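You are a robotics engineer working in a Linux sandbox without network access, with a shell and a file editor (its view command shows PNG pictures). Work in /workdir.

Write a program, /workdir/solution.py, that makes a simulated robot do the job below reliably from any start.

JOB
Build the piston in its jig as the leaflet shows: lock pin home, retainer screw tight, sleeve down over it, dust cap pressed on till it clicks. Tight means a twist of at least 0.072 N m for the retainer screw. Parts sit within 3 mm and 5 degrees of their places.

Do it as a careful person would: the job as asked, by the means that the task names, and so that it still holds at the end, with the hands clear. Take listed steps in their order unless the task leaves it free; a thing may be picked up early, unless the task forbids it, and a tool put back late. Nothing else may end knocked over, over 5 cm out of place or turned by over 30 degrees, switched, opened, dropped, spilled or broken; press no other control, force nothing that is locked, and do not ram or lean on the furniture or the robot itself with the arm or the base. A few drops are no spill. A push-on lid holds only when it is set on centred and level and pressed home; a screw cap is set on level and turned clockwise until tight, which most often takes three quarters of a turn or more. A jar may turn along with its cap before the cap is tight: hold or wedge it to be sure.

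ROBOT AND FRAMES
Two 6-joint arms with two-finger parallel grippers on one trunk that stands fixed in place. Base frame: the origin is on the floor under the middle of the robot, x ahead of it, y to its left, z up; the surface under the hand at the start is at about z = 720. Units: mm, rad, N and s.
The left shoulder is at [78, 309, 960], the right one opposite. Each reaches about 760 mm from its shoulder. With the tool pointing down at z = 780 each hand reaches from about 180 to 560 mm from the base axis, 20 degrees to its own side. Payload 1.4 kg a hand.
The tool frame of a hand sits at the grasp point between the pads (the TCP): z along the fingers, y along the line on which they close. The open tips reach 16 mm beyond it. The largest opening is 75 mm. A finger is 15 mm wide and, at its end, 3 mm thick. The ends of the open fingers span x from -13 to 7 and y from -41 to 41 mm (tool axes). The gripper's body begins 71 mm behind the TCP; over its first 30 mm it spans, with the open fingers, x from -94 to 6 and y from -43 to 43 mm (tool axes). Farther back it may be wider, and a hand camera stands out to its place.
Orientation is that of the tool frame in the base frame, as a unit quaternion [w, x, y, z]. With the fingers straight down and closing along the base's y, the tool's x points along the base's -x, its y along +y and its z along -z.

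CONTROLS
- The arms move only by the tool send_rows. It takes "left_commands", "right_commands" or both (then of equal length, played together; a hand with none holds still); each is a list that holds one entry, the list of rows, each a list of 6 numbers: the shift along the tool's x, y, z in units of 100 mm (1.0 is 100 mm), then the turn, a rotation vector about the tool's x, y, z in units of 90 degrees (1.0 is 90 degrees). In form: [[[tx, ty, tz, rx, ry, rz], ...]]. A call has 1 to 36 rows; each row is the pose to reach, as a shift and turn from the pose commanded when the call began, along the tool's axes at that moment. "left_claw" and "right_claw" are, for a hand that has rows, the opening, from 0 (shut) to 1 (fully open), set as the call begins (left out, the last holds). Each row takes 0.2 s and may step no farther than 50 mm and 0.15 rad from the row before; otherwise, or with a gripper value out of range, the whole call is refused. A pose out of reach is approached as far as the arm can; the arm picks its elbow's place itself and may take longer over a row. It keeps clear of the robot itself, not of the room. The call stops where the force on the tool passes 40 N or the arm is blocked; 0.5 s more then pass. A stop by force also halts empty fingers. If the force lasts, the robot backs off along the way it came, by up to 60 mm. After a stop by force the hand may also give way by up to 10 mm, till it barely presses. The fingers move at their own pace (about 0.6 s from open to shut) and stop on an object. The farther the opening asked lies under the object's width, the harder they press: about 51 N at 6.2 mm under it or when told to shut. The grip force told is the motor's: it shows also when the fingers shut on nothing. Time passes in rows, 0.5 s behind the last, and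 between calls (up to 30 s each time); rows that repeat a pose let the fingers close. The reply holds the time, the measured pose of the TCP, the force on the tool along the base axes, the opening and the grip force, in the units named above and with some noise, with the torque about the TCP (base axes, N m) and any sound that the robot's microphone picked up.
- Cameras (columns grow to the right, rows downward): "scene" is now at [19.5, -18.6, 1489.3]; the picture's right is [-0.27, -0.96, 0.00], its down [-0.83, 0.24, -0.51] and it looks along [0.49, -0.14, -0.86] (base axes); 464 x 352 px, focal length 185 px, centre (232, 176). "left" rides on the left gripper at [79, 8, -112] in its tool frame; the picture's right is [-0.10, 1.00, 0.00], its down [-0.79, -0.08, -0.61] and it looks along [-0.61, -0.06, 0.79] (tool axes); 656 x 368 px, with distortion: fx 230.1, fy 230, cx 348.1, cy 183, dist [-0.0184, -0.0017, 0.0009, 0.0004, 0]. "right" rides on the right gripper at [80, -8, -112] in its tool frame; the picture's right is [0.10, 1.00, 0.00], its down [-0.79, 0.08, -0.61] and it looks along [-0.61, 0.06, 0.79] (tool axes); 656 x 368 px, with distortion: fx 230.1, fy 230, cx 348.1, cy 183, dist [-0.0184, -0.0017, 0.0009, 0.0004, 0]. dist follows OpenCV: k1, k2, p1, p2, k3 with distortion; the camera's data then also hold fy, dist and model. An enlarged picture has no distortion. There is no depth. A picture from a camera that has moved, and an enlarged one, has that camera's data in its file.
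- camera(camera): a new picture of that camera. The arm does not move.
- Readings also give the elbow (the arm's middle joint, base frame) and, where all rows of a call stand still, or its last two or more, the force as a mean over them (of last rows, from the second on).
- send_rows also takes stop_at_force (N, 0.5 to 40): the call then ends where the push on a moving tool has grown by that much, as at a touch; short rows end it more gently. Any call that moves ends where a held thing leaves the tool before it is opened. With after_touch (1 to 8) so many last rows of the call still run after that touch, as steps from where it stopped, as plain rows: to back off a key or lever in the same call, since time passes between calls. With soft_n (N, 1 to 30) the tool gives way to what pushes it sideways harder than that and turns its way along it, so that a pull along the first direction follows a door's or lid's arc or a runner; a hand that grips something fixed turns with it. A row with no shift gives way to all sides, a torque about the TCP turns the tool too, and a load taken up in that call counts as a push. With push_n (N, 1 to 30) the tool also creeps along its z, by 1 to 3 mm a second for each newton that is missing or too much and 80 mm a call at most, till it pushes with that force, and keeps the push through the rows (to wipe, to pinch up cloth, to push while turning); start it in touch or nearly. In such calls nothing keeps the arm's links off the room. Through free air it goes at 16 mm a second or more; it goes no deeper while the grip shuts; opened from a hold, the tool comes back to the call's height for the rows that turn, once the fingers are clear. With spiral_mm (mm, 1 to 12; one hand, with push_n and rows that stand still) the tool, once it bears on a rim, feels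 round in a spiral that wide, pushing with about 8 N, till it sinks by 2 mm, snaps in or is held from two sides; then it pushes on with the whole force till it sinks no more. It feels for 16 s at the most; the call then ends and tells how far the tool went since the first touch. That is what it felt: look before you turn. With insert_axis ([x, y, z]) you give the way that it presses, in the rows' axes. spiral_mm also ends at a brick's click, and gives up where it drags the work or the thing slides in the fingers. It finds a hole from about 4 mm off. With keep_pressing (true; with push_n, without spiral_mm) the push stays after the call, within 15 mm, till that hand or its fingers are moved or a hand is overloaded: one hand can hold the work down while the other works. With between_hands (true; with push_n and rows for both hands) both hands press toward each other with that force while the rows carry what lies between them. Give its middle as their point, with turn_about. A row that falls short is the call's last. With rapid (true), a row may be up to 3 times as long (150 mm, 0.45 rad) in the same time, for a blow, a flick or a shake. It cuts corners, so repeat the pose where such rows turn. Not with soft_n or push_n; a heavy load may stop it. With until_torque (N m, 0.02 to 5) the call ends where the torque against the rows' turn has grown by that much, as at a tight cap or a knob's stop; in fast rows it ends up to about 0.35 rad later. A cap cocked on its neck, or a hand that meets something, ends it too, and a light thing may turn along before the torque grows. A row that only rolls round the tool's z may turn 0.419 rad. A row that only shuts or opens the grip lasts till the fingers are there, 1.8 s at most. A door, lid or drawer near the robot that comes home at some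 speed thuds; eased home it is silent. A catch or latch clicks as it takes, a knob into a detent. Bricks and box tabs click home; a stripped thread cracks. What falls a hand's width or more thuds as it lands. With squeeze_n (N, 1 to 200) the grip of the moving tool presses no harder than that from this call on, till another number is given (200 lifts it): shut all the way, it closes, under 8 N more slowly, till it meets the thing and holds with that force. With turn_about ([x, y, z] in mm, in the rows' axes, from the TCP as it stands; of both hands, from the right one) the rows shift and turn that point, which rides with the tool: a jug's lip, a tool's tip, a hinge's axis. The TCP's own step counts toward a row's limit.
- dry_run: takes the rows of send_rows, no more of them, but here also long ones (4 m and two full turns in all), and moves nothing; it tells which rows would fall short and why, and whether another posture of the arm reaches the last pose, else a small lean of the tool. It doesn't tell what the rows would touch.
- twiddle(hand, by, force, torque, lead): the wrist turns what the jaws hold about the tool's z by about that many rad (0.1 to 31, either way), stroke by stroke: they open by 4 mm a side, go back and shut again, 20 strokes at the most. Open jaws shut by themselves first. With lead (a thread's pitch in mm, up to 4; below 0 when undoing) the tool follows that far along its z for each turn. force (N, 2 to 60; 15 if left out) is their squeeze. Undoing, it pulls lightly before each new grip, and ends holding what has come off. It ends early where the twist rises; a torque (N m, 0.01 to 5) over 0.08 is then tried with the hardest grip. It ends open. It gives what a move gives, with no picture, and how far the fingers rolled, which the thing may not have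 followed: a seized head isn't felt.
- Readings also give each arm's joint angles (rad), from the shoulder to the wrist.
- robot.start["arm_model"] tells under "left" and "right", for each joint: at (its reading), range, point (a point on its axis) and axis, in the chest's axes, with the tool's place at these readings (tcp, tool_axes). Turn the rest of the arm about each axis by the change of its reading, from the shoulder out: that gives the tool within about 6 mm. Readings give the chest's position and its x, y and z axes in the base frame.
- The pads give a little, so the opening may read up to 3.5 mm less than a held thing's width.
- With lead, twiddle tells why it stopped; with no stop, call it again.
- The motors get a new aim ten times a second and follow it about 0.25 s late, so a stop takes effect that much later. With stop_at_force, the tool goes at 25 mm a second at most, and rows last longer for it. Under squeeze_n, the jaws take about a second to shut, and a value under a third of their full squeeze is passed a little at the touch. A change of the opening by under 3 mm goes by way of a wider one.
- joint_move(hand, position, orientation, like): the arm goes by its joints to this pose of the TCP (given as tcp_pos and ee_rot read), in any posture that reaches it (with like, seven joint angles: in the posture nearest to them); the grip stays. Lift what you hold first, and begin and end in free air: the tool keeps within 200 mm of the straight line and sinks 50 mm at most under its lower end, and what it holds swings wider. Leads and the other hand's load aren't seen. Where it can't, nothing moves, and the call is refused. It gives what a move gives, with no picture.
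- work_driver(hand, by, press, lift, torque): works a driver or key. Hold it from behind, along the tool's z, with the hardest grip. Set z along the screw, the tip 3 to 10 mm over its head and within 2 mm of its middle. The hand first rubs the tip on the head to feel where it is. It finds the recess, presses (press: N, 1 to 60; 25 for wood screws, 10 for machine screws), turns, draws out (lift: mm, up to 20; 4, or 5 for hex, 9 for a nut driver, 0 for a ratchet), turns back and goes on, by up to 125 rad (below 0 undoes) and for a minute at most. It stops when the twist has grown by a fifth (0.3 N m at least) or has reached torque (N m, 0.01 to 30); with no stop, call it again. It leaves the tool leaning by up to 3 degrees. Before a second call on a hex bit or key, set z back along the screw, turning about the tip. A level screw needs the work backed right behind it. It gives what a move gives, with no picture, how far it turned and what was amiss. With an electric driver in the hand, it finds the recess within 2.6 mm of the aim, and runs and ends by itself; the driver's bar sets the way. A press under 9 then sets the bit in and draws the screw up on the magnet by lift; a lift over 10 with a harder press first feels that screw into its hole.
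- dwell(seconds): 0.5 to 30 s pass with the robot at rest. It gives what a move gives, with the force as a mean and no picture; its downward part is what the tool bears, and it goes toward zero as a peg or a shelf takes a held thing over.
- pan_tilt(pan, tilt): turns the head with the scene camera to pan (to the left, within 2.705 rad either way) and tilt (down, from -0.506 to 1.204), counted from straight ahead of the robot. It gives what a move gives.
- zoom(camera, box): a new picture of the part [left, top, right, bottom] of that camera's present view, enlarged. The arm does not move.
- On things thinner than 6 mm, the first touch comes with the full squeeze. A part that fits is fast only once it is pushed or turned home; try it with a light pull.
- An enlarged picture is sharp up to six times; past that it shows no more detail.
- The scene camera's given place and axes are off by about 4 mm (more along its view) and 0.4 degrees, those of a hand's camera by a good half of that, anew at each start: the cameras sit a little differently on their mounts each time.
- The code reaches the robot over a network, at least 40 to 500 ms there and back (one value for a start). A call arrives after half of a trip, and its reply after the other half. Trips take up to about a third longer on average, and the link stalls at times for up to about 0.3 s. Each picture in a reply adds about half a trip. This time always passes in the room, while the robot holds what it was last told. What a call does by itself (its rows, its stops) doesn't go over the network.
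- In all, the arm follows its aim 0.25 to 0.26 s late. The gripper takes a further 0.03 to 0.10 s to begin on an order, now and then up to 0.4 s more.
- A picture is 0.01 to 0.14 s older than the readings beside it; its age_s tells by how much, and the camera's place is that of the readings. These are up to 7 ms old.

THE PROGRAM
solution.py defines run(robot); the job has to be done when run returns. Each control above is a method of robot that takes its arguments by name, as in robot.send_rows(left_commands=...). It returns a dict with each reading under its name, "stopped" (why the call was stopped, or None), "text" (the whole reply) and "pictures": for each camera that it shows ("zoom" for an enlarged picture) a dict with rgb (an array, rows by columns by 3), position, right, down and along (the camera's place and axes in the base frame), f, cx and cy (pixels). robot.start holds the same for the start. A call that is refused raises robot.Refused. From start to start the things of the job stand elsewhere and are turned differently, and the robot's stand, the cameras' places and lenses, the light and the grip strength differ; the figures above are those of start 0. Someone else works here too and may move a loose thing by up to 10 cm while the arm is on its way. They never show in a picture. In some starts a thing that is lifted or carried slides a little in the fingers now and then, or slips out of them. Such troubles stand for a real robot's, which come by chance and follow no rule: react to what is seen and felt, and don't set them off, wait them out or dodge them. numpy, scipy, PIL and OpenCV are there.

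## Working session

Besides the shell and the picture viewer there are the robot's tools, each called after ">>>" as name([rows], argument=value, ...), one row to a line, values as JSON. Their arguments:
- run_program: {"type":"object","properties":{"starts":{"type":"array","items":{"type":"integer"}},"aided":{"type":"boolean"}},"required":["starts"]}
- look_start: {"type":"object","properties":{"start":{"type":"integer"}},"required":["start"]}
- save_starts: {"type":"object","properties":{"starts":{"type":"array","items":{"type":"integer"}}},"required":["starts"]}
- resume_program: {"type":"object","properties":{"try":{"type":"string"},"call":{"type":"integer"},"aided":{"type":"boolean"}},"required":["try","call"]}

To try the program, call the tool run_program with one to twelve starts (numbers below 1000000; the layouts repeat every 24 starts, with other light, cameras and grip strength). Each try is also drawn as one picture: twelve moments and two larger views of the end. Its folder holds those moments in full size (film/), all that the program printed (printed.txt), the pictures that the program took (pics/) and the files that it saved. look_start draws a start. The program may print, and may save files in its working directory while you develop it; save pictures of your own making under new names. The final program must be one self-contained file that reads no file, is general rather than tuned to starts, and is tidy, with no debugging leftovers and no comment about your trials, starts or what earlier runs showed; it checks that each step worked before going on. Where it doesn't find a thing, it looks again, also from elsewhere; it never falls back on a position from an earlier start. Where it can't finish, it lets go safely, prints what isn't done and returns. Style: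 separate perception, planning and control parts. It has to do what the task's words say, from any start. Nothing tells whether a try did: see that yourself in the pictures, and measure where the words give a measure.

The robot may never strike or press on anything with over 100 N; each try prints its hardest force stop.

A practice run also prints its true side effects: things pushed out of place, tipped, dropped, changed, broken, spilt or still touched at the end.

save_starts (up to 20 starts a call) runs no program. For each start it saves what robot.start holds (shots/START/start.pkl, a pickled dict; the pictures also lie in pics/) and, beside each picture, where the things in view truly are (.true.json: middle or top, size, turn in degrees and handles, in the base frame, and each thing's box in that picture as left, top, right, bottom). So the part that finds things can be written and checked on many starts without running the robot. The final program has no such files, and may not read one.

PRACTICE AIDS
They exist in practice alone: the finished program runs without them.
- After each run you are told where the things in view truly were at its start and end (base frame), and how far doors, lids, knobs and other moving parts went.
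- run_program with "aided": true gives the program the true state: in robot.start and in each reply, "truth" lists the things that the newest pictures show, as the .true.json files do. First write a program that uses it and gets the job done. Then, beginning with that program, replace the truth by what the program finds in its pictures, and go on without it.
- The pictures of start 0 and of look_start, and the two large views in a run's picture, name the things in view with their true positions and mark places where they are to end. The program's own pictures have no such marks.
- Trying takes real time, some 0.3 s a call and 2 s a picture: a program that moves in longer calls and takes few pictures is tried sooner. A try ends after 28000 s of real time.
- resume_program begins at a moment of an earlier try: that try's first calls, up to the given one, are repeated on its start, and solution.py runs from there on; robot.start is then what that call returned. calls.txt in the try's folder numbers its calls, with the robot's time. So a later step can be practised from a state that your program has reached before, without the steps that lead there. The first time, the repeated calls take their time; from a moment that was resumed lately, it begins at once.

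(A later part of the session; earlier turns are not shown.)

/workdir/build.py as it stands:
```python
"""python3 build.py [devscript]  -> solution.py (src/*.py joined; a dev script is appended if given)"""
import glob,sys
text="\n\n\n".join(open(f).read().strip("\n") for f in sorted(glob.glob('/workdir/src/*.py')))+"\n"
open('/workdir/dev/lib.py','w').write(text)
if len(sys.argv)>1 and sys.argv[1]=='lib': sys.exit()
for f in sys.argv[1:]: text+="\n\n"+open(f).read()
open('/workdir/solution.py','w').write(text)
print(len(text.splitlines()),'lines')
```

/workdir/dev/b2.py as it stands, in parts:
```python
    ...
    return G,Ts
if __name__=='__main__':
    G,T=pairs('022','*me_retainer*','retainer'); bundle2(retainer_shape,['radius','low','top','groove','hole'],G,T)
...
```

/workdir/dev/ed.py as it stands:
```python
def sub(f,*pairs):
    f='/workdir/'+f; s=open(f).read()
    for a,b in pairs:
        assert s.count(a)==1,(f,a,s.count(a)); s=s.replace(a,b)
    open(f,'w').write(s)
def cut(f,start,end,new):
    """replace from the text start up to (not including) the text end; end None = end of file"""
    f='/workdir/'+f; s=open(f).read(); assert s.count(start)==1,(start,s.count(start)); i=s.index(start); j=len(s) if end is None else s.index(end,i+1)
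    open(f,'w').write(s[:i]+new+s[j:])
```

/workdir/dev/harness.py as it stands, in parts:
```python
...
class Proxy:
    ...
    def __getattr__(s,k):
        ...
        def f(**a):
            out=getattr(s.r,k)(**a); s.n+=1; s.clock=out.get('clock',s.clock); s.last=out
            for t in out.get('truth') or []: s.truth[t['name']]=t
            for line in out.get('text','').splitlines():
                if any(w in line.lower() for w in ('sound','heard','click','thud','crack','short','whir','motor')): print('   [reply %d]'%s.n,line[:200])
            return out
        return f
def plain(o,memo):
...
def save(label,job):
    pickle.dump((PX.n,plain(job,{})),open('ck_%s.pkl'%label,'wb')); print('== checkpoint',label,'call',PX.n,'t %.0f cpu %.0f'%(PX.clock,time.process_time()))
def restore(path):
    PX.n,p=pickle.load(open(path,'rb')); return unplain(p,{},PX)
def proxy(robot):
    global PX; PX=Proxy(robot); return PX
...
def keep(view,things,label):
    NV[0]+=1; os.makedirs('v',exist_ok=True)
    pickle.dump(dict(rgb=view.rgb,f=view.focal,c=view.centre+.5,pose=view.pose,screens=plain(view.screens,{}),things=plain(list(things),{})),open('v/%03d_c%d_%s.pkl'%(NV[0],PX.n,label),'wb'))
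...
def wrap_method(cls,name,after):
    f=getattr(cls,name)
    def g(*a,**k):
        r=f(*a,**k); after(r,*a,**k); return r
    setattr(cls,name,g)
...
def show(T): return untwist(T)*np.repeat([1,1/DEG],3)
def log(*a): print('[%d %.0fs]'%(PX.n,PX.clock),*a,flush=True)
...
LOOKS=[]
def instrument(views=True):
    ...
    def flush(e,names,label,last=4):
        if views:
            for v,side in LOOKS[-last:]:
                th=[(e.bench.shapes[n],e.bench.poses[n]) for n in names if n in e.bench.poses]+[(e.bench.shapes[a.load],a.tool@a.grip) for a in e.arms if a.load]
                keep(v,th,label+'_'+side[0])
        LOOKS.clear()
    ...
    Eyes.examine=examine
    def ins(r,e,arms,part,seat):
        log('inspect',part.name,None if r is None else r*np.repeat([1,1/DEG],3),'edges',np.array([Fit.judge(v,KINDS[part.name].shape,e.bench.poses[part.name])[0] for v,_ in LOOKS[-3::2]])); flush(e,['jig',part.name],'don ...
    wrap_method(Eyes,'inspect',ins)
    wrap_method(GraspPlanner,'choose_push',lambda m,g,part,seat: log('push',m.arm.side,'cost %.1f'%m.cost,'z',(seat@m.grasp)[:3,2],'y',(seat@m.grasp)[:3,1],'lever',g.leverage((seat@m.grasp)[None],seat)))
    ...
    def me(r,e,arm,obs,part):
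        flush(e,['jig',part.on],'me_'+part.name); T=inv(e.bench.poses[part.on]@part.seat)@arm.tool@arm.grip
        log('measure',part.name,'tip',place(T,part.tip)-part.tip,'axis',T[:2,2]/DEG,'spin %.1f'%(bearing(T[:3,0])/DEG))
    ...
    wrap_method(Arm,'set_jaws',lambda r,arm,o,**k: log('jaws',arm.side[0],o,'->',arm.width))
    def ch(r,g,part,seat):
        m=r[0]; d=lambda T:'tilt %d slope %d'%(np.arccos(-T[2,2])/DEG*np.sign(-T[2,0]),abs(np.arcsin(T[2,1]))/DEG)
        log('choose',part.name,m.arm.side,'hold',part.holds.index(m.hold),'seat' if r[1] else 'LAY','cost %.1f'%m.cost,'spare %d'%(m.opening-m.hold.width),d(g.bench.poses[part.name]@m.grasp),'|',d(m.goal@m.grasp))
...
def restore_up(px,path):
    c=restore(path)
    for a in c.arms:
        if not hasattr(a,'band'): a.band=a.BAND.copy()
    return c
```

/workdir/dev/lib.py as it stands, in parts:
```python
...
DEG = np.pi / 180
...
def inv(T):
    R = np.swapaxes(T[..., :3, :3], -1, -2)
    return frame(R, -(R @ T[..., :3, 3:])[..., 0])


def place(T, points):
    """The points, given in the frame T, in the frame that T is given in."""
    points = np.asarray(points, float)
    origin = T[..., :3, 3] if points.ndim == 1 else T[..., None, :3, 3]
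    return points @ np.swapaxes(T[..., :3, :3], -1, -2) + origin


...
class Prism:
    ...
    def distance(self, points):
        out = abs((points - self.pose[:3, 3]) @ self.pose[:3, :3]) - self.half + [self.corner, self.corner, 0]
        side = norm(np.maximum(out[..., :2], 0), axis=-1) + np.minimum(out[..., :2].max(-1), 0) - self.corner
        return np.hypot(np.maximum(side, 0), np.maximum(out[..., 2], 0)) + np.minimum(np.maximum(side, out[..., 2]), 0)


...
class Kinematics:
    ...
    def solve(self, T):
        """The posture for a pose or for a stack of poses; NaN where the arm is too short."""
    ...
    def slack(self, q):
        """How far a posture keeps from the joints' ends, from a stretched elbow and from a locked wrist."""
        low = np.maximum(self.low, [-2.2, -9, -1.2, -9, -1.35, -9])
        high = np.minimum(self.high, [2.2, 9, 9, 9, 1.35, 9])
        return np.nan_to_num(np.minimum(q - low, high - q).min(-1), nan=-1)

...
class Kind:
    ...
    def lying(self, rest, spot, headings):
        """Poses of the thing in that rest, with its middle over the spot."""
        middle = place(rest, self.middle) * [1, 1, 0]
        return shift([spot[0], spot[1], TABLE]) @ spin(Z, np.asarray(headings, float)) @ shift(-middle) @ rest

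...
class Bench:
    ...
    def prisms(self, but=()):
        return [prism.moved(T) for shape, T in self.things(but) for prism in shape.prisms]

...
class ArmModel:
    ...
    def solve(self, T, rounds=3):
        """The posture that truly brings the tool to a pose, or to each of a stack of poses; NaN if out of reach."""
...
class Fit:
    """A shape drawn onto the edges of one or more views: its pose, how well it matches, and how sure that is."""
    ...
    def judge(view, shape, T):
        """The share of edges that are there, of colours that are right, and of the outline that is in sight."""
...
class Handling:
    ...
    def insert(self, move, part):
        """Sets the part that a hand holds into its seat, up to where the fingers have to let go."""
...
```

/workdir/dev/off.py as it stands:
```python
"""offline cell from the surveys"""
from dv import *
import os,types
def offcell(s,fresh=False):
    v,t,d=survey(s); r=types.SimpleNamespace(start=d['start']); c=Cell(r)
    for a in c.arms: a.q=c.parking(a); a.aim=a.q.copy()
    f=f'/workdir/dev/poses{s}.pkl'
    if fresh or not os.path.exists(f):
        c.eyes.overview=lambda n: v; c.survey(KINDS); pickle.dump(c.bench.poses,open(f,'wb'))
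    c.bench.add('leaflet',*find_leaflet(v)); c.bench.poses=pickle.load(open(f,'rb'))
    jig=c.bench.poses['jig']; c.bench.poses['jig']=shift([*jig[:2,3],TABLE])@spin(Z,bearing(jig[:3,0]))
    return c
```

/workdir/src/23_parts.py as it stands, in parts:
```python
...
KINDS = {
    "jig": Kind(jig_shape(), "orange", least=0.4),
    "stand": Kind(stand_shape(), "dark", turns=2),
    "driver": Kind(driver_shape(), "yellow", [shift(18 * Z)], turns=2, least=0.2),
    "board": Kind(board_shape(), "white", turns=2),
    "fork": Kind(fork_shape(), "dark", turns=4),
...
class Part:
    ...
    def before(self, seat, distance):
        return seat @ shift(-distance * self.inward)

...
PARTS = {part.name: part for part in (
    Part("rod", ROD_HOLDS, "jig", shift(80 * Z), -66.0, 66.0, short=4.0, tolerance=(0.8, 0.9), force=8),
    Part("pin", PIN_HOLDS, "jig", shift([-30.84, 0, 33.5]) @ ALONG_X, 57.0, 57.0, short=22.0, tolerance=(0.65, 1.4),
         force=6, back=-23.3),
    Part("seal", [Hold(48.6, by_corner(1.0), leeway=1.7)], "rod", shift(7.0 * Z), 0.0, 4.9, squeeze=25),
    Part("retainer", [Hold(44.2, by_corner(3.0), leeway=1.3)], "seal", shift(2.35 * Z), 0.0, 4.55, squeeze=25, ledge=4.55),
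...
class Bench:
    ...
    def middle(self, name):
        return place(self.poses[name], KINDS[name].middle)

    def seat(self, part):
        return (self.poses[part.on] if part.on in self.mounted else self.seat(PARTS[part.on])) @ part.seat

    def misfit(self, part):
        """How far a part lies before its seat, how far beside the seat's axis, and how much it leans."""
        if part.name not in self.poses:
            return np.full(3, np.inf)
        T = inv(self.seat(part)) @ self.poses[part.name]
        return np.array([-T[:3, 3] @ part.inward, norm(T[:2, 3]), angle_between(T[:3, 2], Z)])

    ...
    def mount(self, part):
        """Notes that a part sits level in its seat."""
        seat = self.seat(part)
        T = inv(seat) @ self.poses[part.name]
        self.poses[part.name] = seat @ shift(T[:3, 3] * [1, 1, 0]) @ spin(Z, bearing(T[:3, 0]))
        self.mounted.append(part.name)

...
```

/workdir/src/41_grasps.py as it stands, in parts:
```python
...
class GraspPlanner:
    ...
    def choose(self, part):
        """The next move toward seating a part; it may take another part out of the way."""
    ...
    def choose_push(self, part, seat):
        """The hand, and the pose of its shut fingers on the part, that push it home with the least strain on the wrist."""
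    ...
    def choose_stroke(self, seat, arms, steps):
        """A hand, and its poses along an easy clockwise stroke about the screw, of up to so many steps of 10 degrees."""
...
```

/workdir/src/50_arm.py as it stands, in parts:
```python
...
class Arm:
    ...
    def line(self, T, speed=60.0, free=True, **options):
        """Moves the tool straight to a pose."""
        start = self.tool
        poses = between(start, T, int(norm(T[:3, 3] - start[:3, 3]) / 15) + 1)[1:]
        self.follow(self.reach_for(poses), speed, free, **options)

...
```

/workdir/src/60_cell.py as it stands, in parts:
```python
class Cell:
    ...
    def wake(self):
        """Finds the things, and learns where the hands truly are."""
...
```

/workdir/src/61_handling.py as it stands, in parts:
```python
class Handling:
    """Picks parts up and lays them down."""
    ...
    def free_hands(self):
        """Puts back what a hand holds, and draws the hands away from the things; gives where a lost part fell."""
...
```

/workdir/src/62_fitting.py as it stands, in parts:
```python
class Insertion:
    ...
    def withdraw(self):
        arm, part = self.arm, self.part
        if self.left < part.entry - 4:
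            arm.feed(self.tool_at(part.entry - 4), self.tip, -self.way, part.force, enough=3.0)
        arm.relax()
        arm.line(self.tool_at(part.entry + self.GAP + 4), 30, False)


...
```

```bash
cd /workdir; python3 - <<'E'
import sys; sys.path.insert(0,'/workdir/dev')
from ed import *
sub('dev/harness.py',
("""            for line in out.get('text','').splitlines():
                if any(w in line.lower() for w in ('sound','heard','click','thud','crack','short','whir','motor')): print('   [reply %d]'%s.n,line[:200])
""","""            for line in out.get('text','').splitlines():
                if line.split(':')[0] not in s.start or any(w in line.lower() for w in ('sound','heard','click','thud','crack','short')):
                    if k not in('zoom','camera') and line.strip(): print('   [reply %d]'%s.n,line[:200],[x for x in out if x not in s.start])
"""),
("""    def ins(r,e,arms,part,seat):
        log('inspect',part.name,None if r is None else r*np.repeat([1,1/DEG],3),'edges',np.array([Fit.judge(v,KINDS[part.name].shape,e.bench.poses[part.name])[0] for v,_ in LOOKS[-3::2]])); flush(e,['jig',part.name],'done_'+part.name)
""","""    def ins(r,e,arms,part):
        log('inspect',part.name,'score %.2f edges %.2f worst %.2f col %.2f'%(r.score,r.edges,r.worst,r.colour),show(inv(e.bench.seat(part))@r.pose),'misfit',e.bench.misfit(part)*[1,1,1/DEG]); flush(e,['jig',part.name],'done_'+part.name)
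    wrap_method(Eyes,'gauge_screw',lambda r,e,arms: flush(e,['screw'],'gauge',1))
    wrap_method(Eyes,'pick_out',lambda r,e,v,names: (log('pick_out',{n:(e.bench.middle(n).round().tolist() if n in e.bench.poses else None) for n in names}),keep(v,[(e.bench.shapes[n],e.bench.poses[n]) for n in names if n in e.bench.poses],'search')))
    wrap_method(GraspPlanner,'choose_stroke',lambda r,g,*a: log('choose_stroke',r[0].side,len(r[1]),'tilt %d'%round(np.arccos(-r[1][0][2,2])/DEG)))
"""),
("""    def ch(r,g,part,seat):
        m=r[0]; d=""","""    def ch(m,g,part):
        part=m.part; r=(m,m.seats); d="""),
("T=inv(e.bench.poses[part.on]@part.seat)","T=inv(e.bench.seat(part))"),
("        if not hasattr(a,'band'): a.band=a.BAND.copy()\n","        pass\n"))
E
cat > dev/e3.py <<'E'
def dev_run(robot,ck=None,only=None):
    px=proxy(robot); job=Job(px)
    if ck:
        c=restore(ck); job.cell=c; job.bench=c.bench; job.eyes=c.eyes; job.handling=Handling(c)
    instrument(); t0=time.time()
    try:
        if not ck: job.cell.wake(); save('woken',job.cell)
        for part in PARTS.values():
            if part.name in job.bench.mounted or only and part.name not in only: continue
            try: job.mount(part)
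            except job.troubles as t:
                print('FAILED',part.name,t)
                if part.name in ('rod','seal','retainer','sleeve'): break
                job.handling.free_hands()
            save(part.name,job.cell); print('== real %.0f'%(time.time()-t0))
        job.withdraw()
    except Exception: traceback.print_exc(file=__import__('sys').stdout)
    print('MOUNTED',job.bench.mounted)
def run(robot): dev_run(robot)
E
python3 build.py dev/harness.py dev/e3.py; cd dev; sed -i 's/c.eyes.overview=lambda n: v; c.survey(KINDS)/c.eyes.overview=lambda n: v; c.eyes.survey(KINDS)/' off.py
cat > t9.py <<'E'
from off import *
import sys
def desc(arm,T):
    q=arm.kinematics.solve(T); return 'tilt %d/slope %d slack %.2f'%(np.arccos(-T[2,2])/DEG*np.sign(-T[2,0]),abs(np.arcsin(T[2,1]))/DEG,arm.kinematics.slack(q))
def plan(c,quiet=False):
    g=c.grasps; b=c.bench; ok=True
    for n,p in PARTS.items():
        for k in range(4):
            t0=time.time()
            try: m=g.choose(p)
            except Trouble as e: print('  ',n,e,b.middle(n).round(),b.poses[n][:3,2],b.poses[n][:3,0]); ok=False; break
            if not quiet or not m.seats or m.cost>9: print('  %-8s %s h%d %s cost %.1f open %d'%(m.part.name,m.arm.side[0],m.part.holds.index(m.hold),'seat' if m.seats else 'LAY ',m.cost,m.opening-m.hold.width),'| pick',desc(m.arm,b.poses[m.part.name]@m.grasp),'| put',desc(m.arm,m.goal@m.grasp),'%.1fs'%(time.time()-t0))
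            if m.seats: break
            b.poses[m.part.name]=m.goal
        else: ok=False; print('  ',n,'LOOPS')
        b.poses[n]=b.seat(p)
        if p.push:
            b.poses[n]=p.before(b.seat(p),p.short)
            try: m=g.choose_push(p,b.seat(p))
            except Trouble as e: print('  ',e); ok=False
            b.poses[n]=b.seat(p)
        if n=='screw' and not quiet:
            arm,P=g.choose_stroke(b.seat(p),c.arms,14); S=g.choose_stroke(b.seat(p),[arm],5)[1]; print('  strokes',arm.side,len(P),desc(arm,P[0]),len(S),desc(arm,S[0]))
        b.mount(p)
    return ok
if __name__=='__main__':
  for s in map(int,sys.argv[1:]):
    print('start',s); plan(offcell(s))
E
python3 t9.py 0 3 7 5 | grep -E "start|stroke|LAY|pin|no hand"
```

```text
2555 lines
start 0
  pin      l h0 seat cost 4.5 open 18 | pick tilt 28/slope 0 slack 0.84 | put tilt 37/slope 10 slack 0.44 0.3s
  strokes right 15 tilt 4/slope 0 slack 0.32 6 tilt 10/slope 0 slack 0.49
start 3
  pin      l h0 seat cost 3.9 open 18 | pick tilt 14/slope 0 slack 0.89 | put tilt 21/slope 0 slack 1.06 0.3s
  strokes left 15 tilt 19/slope 0 slack 0.31 6 tilt 14/slope 0 slack 0.39
start 7
  rod      l h0 LAY  cost 6.5 open 17 | pick tilt 9/slope 0 slack 0.75 | put tilt 10/slope 0 slack 0.84 1.5s
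  sleeve   l h0 LAY  cost 4.0 open 15 | pick tilt 25/slope 0 slack 0.69 | put tilt 25/slope 0 slack 1.19 2.2s
  pin      r h0 seat cost 8.0 open 11 | pick tilt 38/slope 19 slack 0.32 | put tilt 43/slope 0 slack 0.90 0.2s
  strokes right 15 tilt 4/slope 0 slack 0.33 6 tilt 10/slope 0 slack 0.48
start 5
  pin      r h0 seat cost 3.8 open 18 | pick tilt 9/slope 0 slack 1.09 | put tilt 14/slope 0 slack 1.15 0.3s
  strokes right 15 tilt 4/slope 0 slack 0.54 6 tilt 4/slope 0 slack 0.55
```

```bash
cd /workdir/dev; cat > t20.py <<'E'
"""random layouts: python3 t20.py first last"""
from t9 import *
REG={'rod':((250,720),(-150,390)),'pin':((280,650),(-120,280)),'screw':((290,715),(-310,110)),'sleeve':((310,640),(0,430)),'cap':((250,660),(60,370))}
def layout(k):
    r=np.random.default_rng(k); c=offcell(k%12); b=c.bench; jy=b.poses['jig'][1,3]
    for n in REG: b.poses.pop(n)
    for n,(xs,ys) in REG.items():
        K=KINDS[n]
        while True:
            rest=K.rests[0] if n!='rod' else K.rests[r.choice([0,0,0,0,1,2])]
            T=K.lying(rest,(r.uniform(*xs),jy+r.uniform(*ys)),r.uniform(0,2*np.pi)); S=place(T,K.shape.skin)
            if min(p.distance(S).min() for p in b.prisms())>8 and abs(T[1,3])<430: b.poses[n]=T; break
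    return c
if __name__=='__main__':
    bad=[]
    for k in (range(int(sys.argv[1]),int(sys.argv[2])) if len(sys.argv)==3 else map(int,sys.argv[1:])):
        print('layout',k,flush=True)
        if not plan(layout(k),True): bad.append(k)
    print('bad',bad)
E
cp lib.py /tmp/lib_t20.py; (OMP_NUM_THREADS=1 nice python3 t20.py 0 120 > /tmp/t20.txt 2>&1 &)
```

```text
(no output)
```

>>> run_program(starts=[0,3,6,9])

```text
start 0: the simulator could not run this start; take another

start 3: the program ran to its end; ended at 1599 s after 646 calls; force stops 1, the hardest at 40 N; side effects: none; picture: runs/026_start3/film.png
truly, at the start (base frame, mm): piston rod middle [428.0, 29.0, 739.0], turned -142.0 degrees; lock pin middle [393.0, -13.0, 729.0], turned 160.0 degrees; cup seal middle [458.0, -172.0, 745.0], turned -82.0 degrees; cup retainer middle [469.0, -251.0, 745.0], turned -82.0 degrees; flanged sleeve middle [315.0, 54.0, 746.0], turned 95.0 degrees; retainer screw middle [298.0, -9.0, 728.0], turned -170.0 degrees; dust cap middle [627.0, 117.0, 730.0], turned -73.0 degrees; white seal board middle [461.0, -196.0, 733.0], turned -82.0 degrees; electric cross screwdriver middle [599.0, -200.0, 879.0], turned -90.0 degrees; way bar (green end pushed in: it drives in; red: o middle [594.0, -200.0, 828.0], slid to 5.0 (shut -5.0, open 5.0); electric cross screwdriver shaft middle [600.0, -200.0, 775.0], turned to -0.0 degrees (shut 0.0, open 360.0); piston fork middle [580.0, 250.0, 758.0], turned -90.0 degrees
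truly, at the end (base frame, mm): piston rod middle [520.0, 49.0, 773.0], turned 90.0 degrees; lock pin middle [505.0, 49.0, 753.0], turned -90.0 degrees; cup seal middle [520.0, 49.0, 810.0], turned -72.0 degrees; cup retainer middle [520.0, 49.0, 813.0], turned -72.0 degrees; flanged sleeve middle [322.0, 56.0, 746.0], turned 99.0 degrees; retainer screw middle [300.0, 8.0, 723.0], turned -158.0 degrees; dust cap middle [627.0, 117.0, 730.0], turned -73.0 degrees; white seal board middle [498.0, -220.0, 733.0], turned -85.0 degrees; electric cross screwdriver middle [599.0, -200.0, 879.0], turned -90.0 degrees; way bar (green end pushed in: it drives in; red: o middle [594.0, -200.0, 828.0], slid to 5.0 (shut -5.0, open 5.0)
truly, parts that move: way bar (green end pushed in: it drives in; red: o slides from -5 (shut) to 5 (open) mm: 5 at the start, 5 to 5 on the way, 5 at the end; electric cross screwdriver shaft turns from 0 (shut) to 360 (open) degrees: -0 at the start, -0 to -0 on the way, -0 at the end
ow a turn about the tool's z of: [1.571, -2.443] ['left hand out of reach, approached as far as the arm can', "left joints allow a turn about the tool's z of", 'stops so far']
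   [reply 640] stops so far: 7, the hardest at 40 N ['left hand out of reach, approached as far as the arm can', "left joints allow a turn about the tool's z of", 'stops so far']
   [reply 641] left_mean force: [0.29, 0.49, 0.33] ['left_mean force', 'right_mean force', "left joints allow a turn about the tool's z of", 'stops so far']
   [reply 641] right_mean force: [-0.16, 0.26, 0.08] ['left_mean force', 'right_mean force', "left joints allow a turn about the tool's z of", 'stops so far']
   [reply 641] left joints allow a turn about the tool's z of: [0.0, -2.443] ['left_mean force', 'right_mean force', "left joints allow a turn about the tool's z of", 'stops so far']
   [reply 641] stops so far: 7, the hardest at 40 N ['left_mean force', 'right_mean force', "left joints allow a turn about the tool's z of", 'stops so far']
[641 1592s] jaws l 86.5 -> 74.5
While drawing the hands back: the left arm cannot reach that far
   [reply 642] left hand out of reach, approached as far as the arm can: row 24 (row 24: joint 4 at its end (1 is at the shoulder); short by 8.0 mm and 0.035 rad) ['left hand out of reach, approached as far as the arm can', "left joints allow a turn about the tool's z of", 'stops so far']
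   [reply 642] left joints allow a turn about the tool's z of: [1.745, -0.349] ['left hand out of reach, approached as far as the arm can', "left joints allow a turn about the tool's z of", 'stops so far']
   [reply 642] stops so far: 7, the hardest at 40 N ['left hand out of reach, approached as far as the arm can', "left joints allow a turn about the tool's z of", 'stops so far']
   [reply 643] left hand out of reach, approached as far as the arm can: row 1 (row 1: joint 4 at its end (1 is at the shoulder); short by 15.0 mm and 0.07 rad) ['left hand out of reach, approached as far as the arm can', "left joints allow a turn about the tool's z of", 'stops so far']
   [reply 643] left joints allow a turn about the tool's z of: [1.745, -0.349] ['left hand out of reach, approached as far as the arm can', "left joints allow a turn about the tool's z of", 'stops so far']
   [reply 643] stops so far: 7, the hardest at 40 N ['left hand out of reach, approached as far as the arm can', "left joints allow a turn about the tool's z of", 'stops so far']
MOUNTED ['jig', 'rod', 'seal', 'retainer']

start 6: the simulator could not run this start; take another

start 9: the program ran to its end; ended at 5389 s after 2526 calls; force stops 0; side effects: none; picture: runs/026_start9/film.png
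truly, at the start (base frame, mm): piston rod middle [288.0, -153.0, 741.0], turned -171.0 degrees; lock pin middle [618.0, -252.0, 729.0], turned 0.0 degrees; cup seal middle [397.0, -331.0, 745.0], turned -123.0 degrees; cup retainer middle [353.0, -398.0, 745.0], turned -123.0 degrees; flanged sleeve middle [476.0, 73.0, 746.0], turned -77.0 degrees; retainer screw middle [406.0, -43.0, 728.0], turned 14.0 degrees; dust cap middle [622.0, 143.0, 730.0], turned 71.0 degrees; white seal board middle [383.0, -352.0, 733.0], turned -123.0 degrees; electric cross screwdriver middle [599.0, -400.0, 879.0], turned -90.0 degrees; way bar (green end pushed in: it drives in; red: o middle [594.0, -400.0, 828.0], slid to 5.0 (shut -5.0, open 5.0); electric cross screwdriver shaft middle [600.0, -400.0, 775.0], turned to -0.0 degrees (shut 0.0, open 360.0); piston fork middle [580.0, 50.0, 758.0], turned -90.0 degrees
truly, at the end (base frame, mm): piston rod middle [520.0, -150.0, 773.0], turned 88.0 degrees; lock pin middle [618.0, -252.0, 729.0], turned 0.0 degrees; cup seal middle [520.0, -150.0, 810.0], turned -104.0 degrees; flanged sleeve middle [519.0, -150.0, 804.0], turned -99.0 degrees; retainer screw middle [520.0, -150.0, 813.0], turned -176.0 degrees; dust cap middle [520.0, -150.0, 836.0], turned 59.0 degrees; white seal board middle [383.0, -352.0, 733.0], turned -123.0 degrees; electric cross screwdriver middle [599.0, -400.0, 879.0], turned -90.0 degrees; way bar (green end pushed in: it drives in; red: o middle [594.0, -400.0, 828.0], slid to 5.0 (shut -5.0, open 5.0); electric cross screwdriver shaft middle [600.0, -400.0, 775.0], turned to -0.0 degrees (shut 0.0, open 360.0)
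truly, parts that move: way bar (green end pushed in: it drives in; red: o slides from -5 (shut) to 5 (open) mm: 5 at the start, 5 to 5 on the way, 5 at the end; electric cross screwdriver shaft turns from 0 (shut) to 360 (open) degrees: -0 at the start, -0 to -0 on the way, -0 at the end
']
[2520 5376s]   lean F 21.6 off [-4.03  0.14  2.85] rot [ 0.03  1.15 -0.89] read [-1.1 -0.4 25.7]
   [reply 2521] right joints allow a turn about the tool's z of: [2.094, -1.92] ["right joints allow a turn about the tool's z of", 'stops so far', 'stopped in row 7 (right hand)']
   [reply 2521] stops so far: 6 ["right joints allow a turn about the tool's z of", 'stops so far', 'stopped in row 7 (right hand)']
   [reply 2521] stopped in row 7 (right hand): the arm was blocked (hand on something outside); the commanded pose is now the measured one ["right joints allow a turn about the tool's z of", 'stops so far', 'stopped in row 7 (right hand)']
   [reply 2522] stops so far: 6 ['stops so far']
cap: the right arm was stopped: stopped in row 7 (right hand): the arm was blocked (hand on something outside); the commanded pose is now the measured one
FAILED cap the cap is not home after 6 tries
   [reply 2523] right joints allow a turn about the tool's z of: [2.094, -1.92] ["right joints allow a turn about the tool's z of", 'stops so far']
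   [reply 2523] stops so far: 6 ["right joints allow a turn about the tool's z of", 'stops so far']
   [reply 2524] left_mean force: [0.15, 0.0, 0.11] ['left_mean force', 'right_mean force', "right joints allow a turn about the tool's z of", 'stops so far']
   [reply 2524] right_mean force: [-2.44, -0.94, -0.59] ['left_mean force', 'right_mean force', "right joints allow a turn about the tool's z of", 'stops so far']
   [reply 2524] right joints allow a turn about the tool's z of: [2.094, -1.92] ['left_mean force', 'right_mean force', "right joints allow a turn about the tool's z of", 'stops so far']
   [reply 2524] stops so far: 6 ['left_mean force', 'right_mean force', "right joints allow a turn about the tool's z of", 'stops so far']
[2524 5382s] jaws r 0.0 -> 0.0
   [reply 2525] right joints allow a turn about the tool's z of: [2.094, -1.92] ["right joints allow a turn about the tool's z of", 'stops so far']
   [reply 2525] stops so far: 6 ["right joints allow a turn about the tool's z of", 'stops so far']
[2525 5385s] line r off [ 0.91  0.54 -0.04] rot [0.03 0.06 0.01]
== checkpoint cap call 2525 t 5385 cpu 428
== real 6492
   [reply 2526] right joints allow a turn about the tool's z of: [2.793, -1.396] ["right joints allow a turn about the tool's z of", 'stops so far']
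   [reply 2526] stops so far: 6 ["right joints allow a turn about the tool's z of", 'stops so far']
MOUNTED ['jig', 'rod', 'seal', 'retainer', 'sleeve']
```

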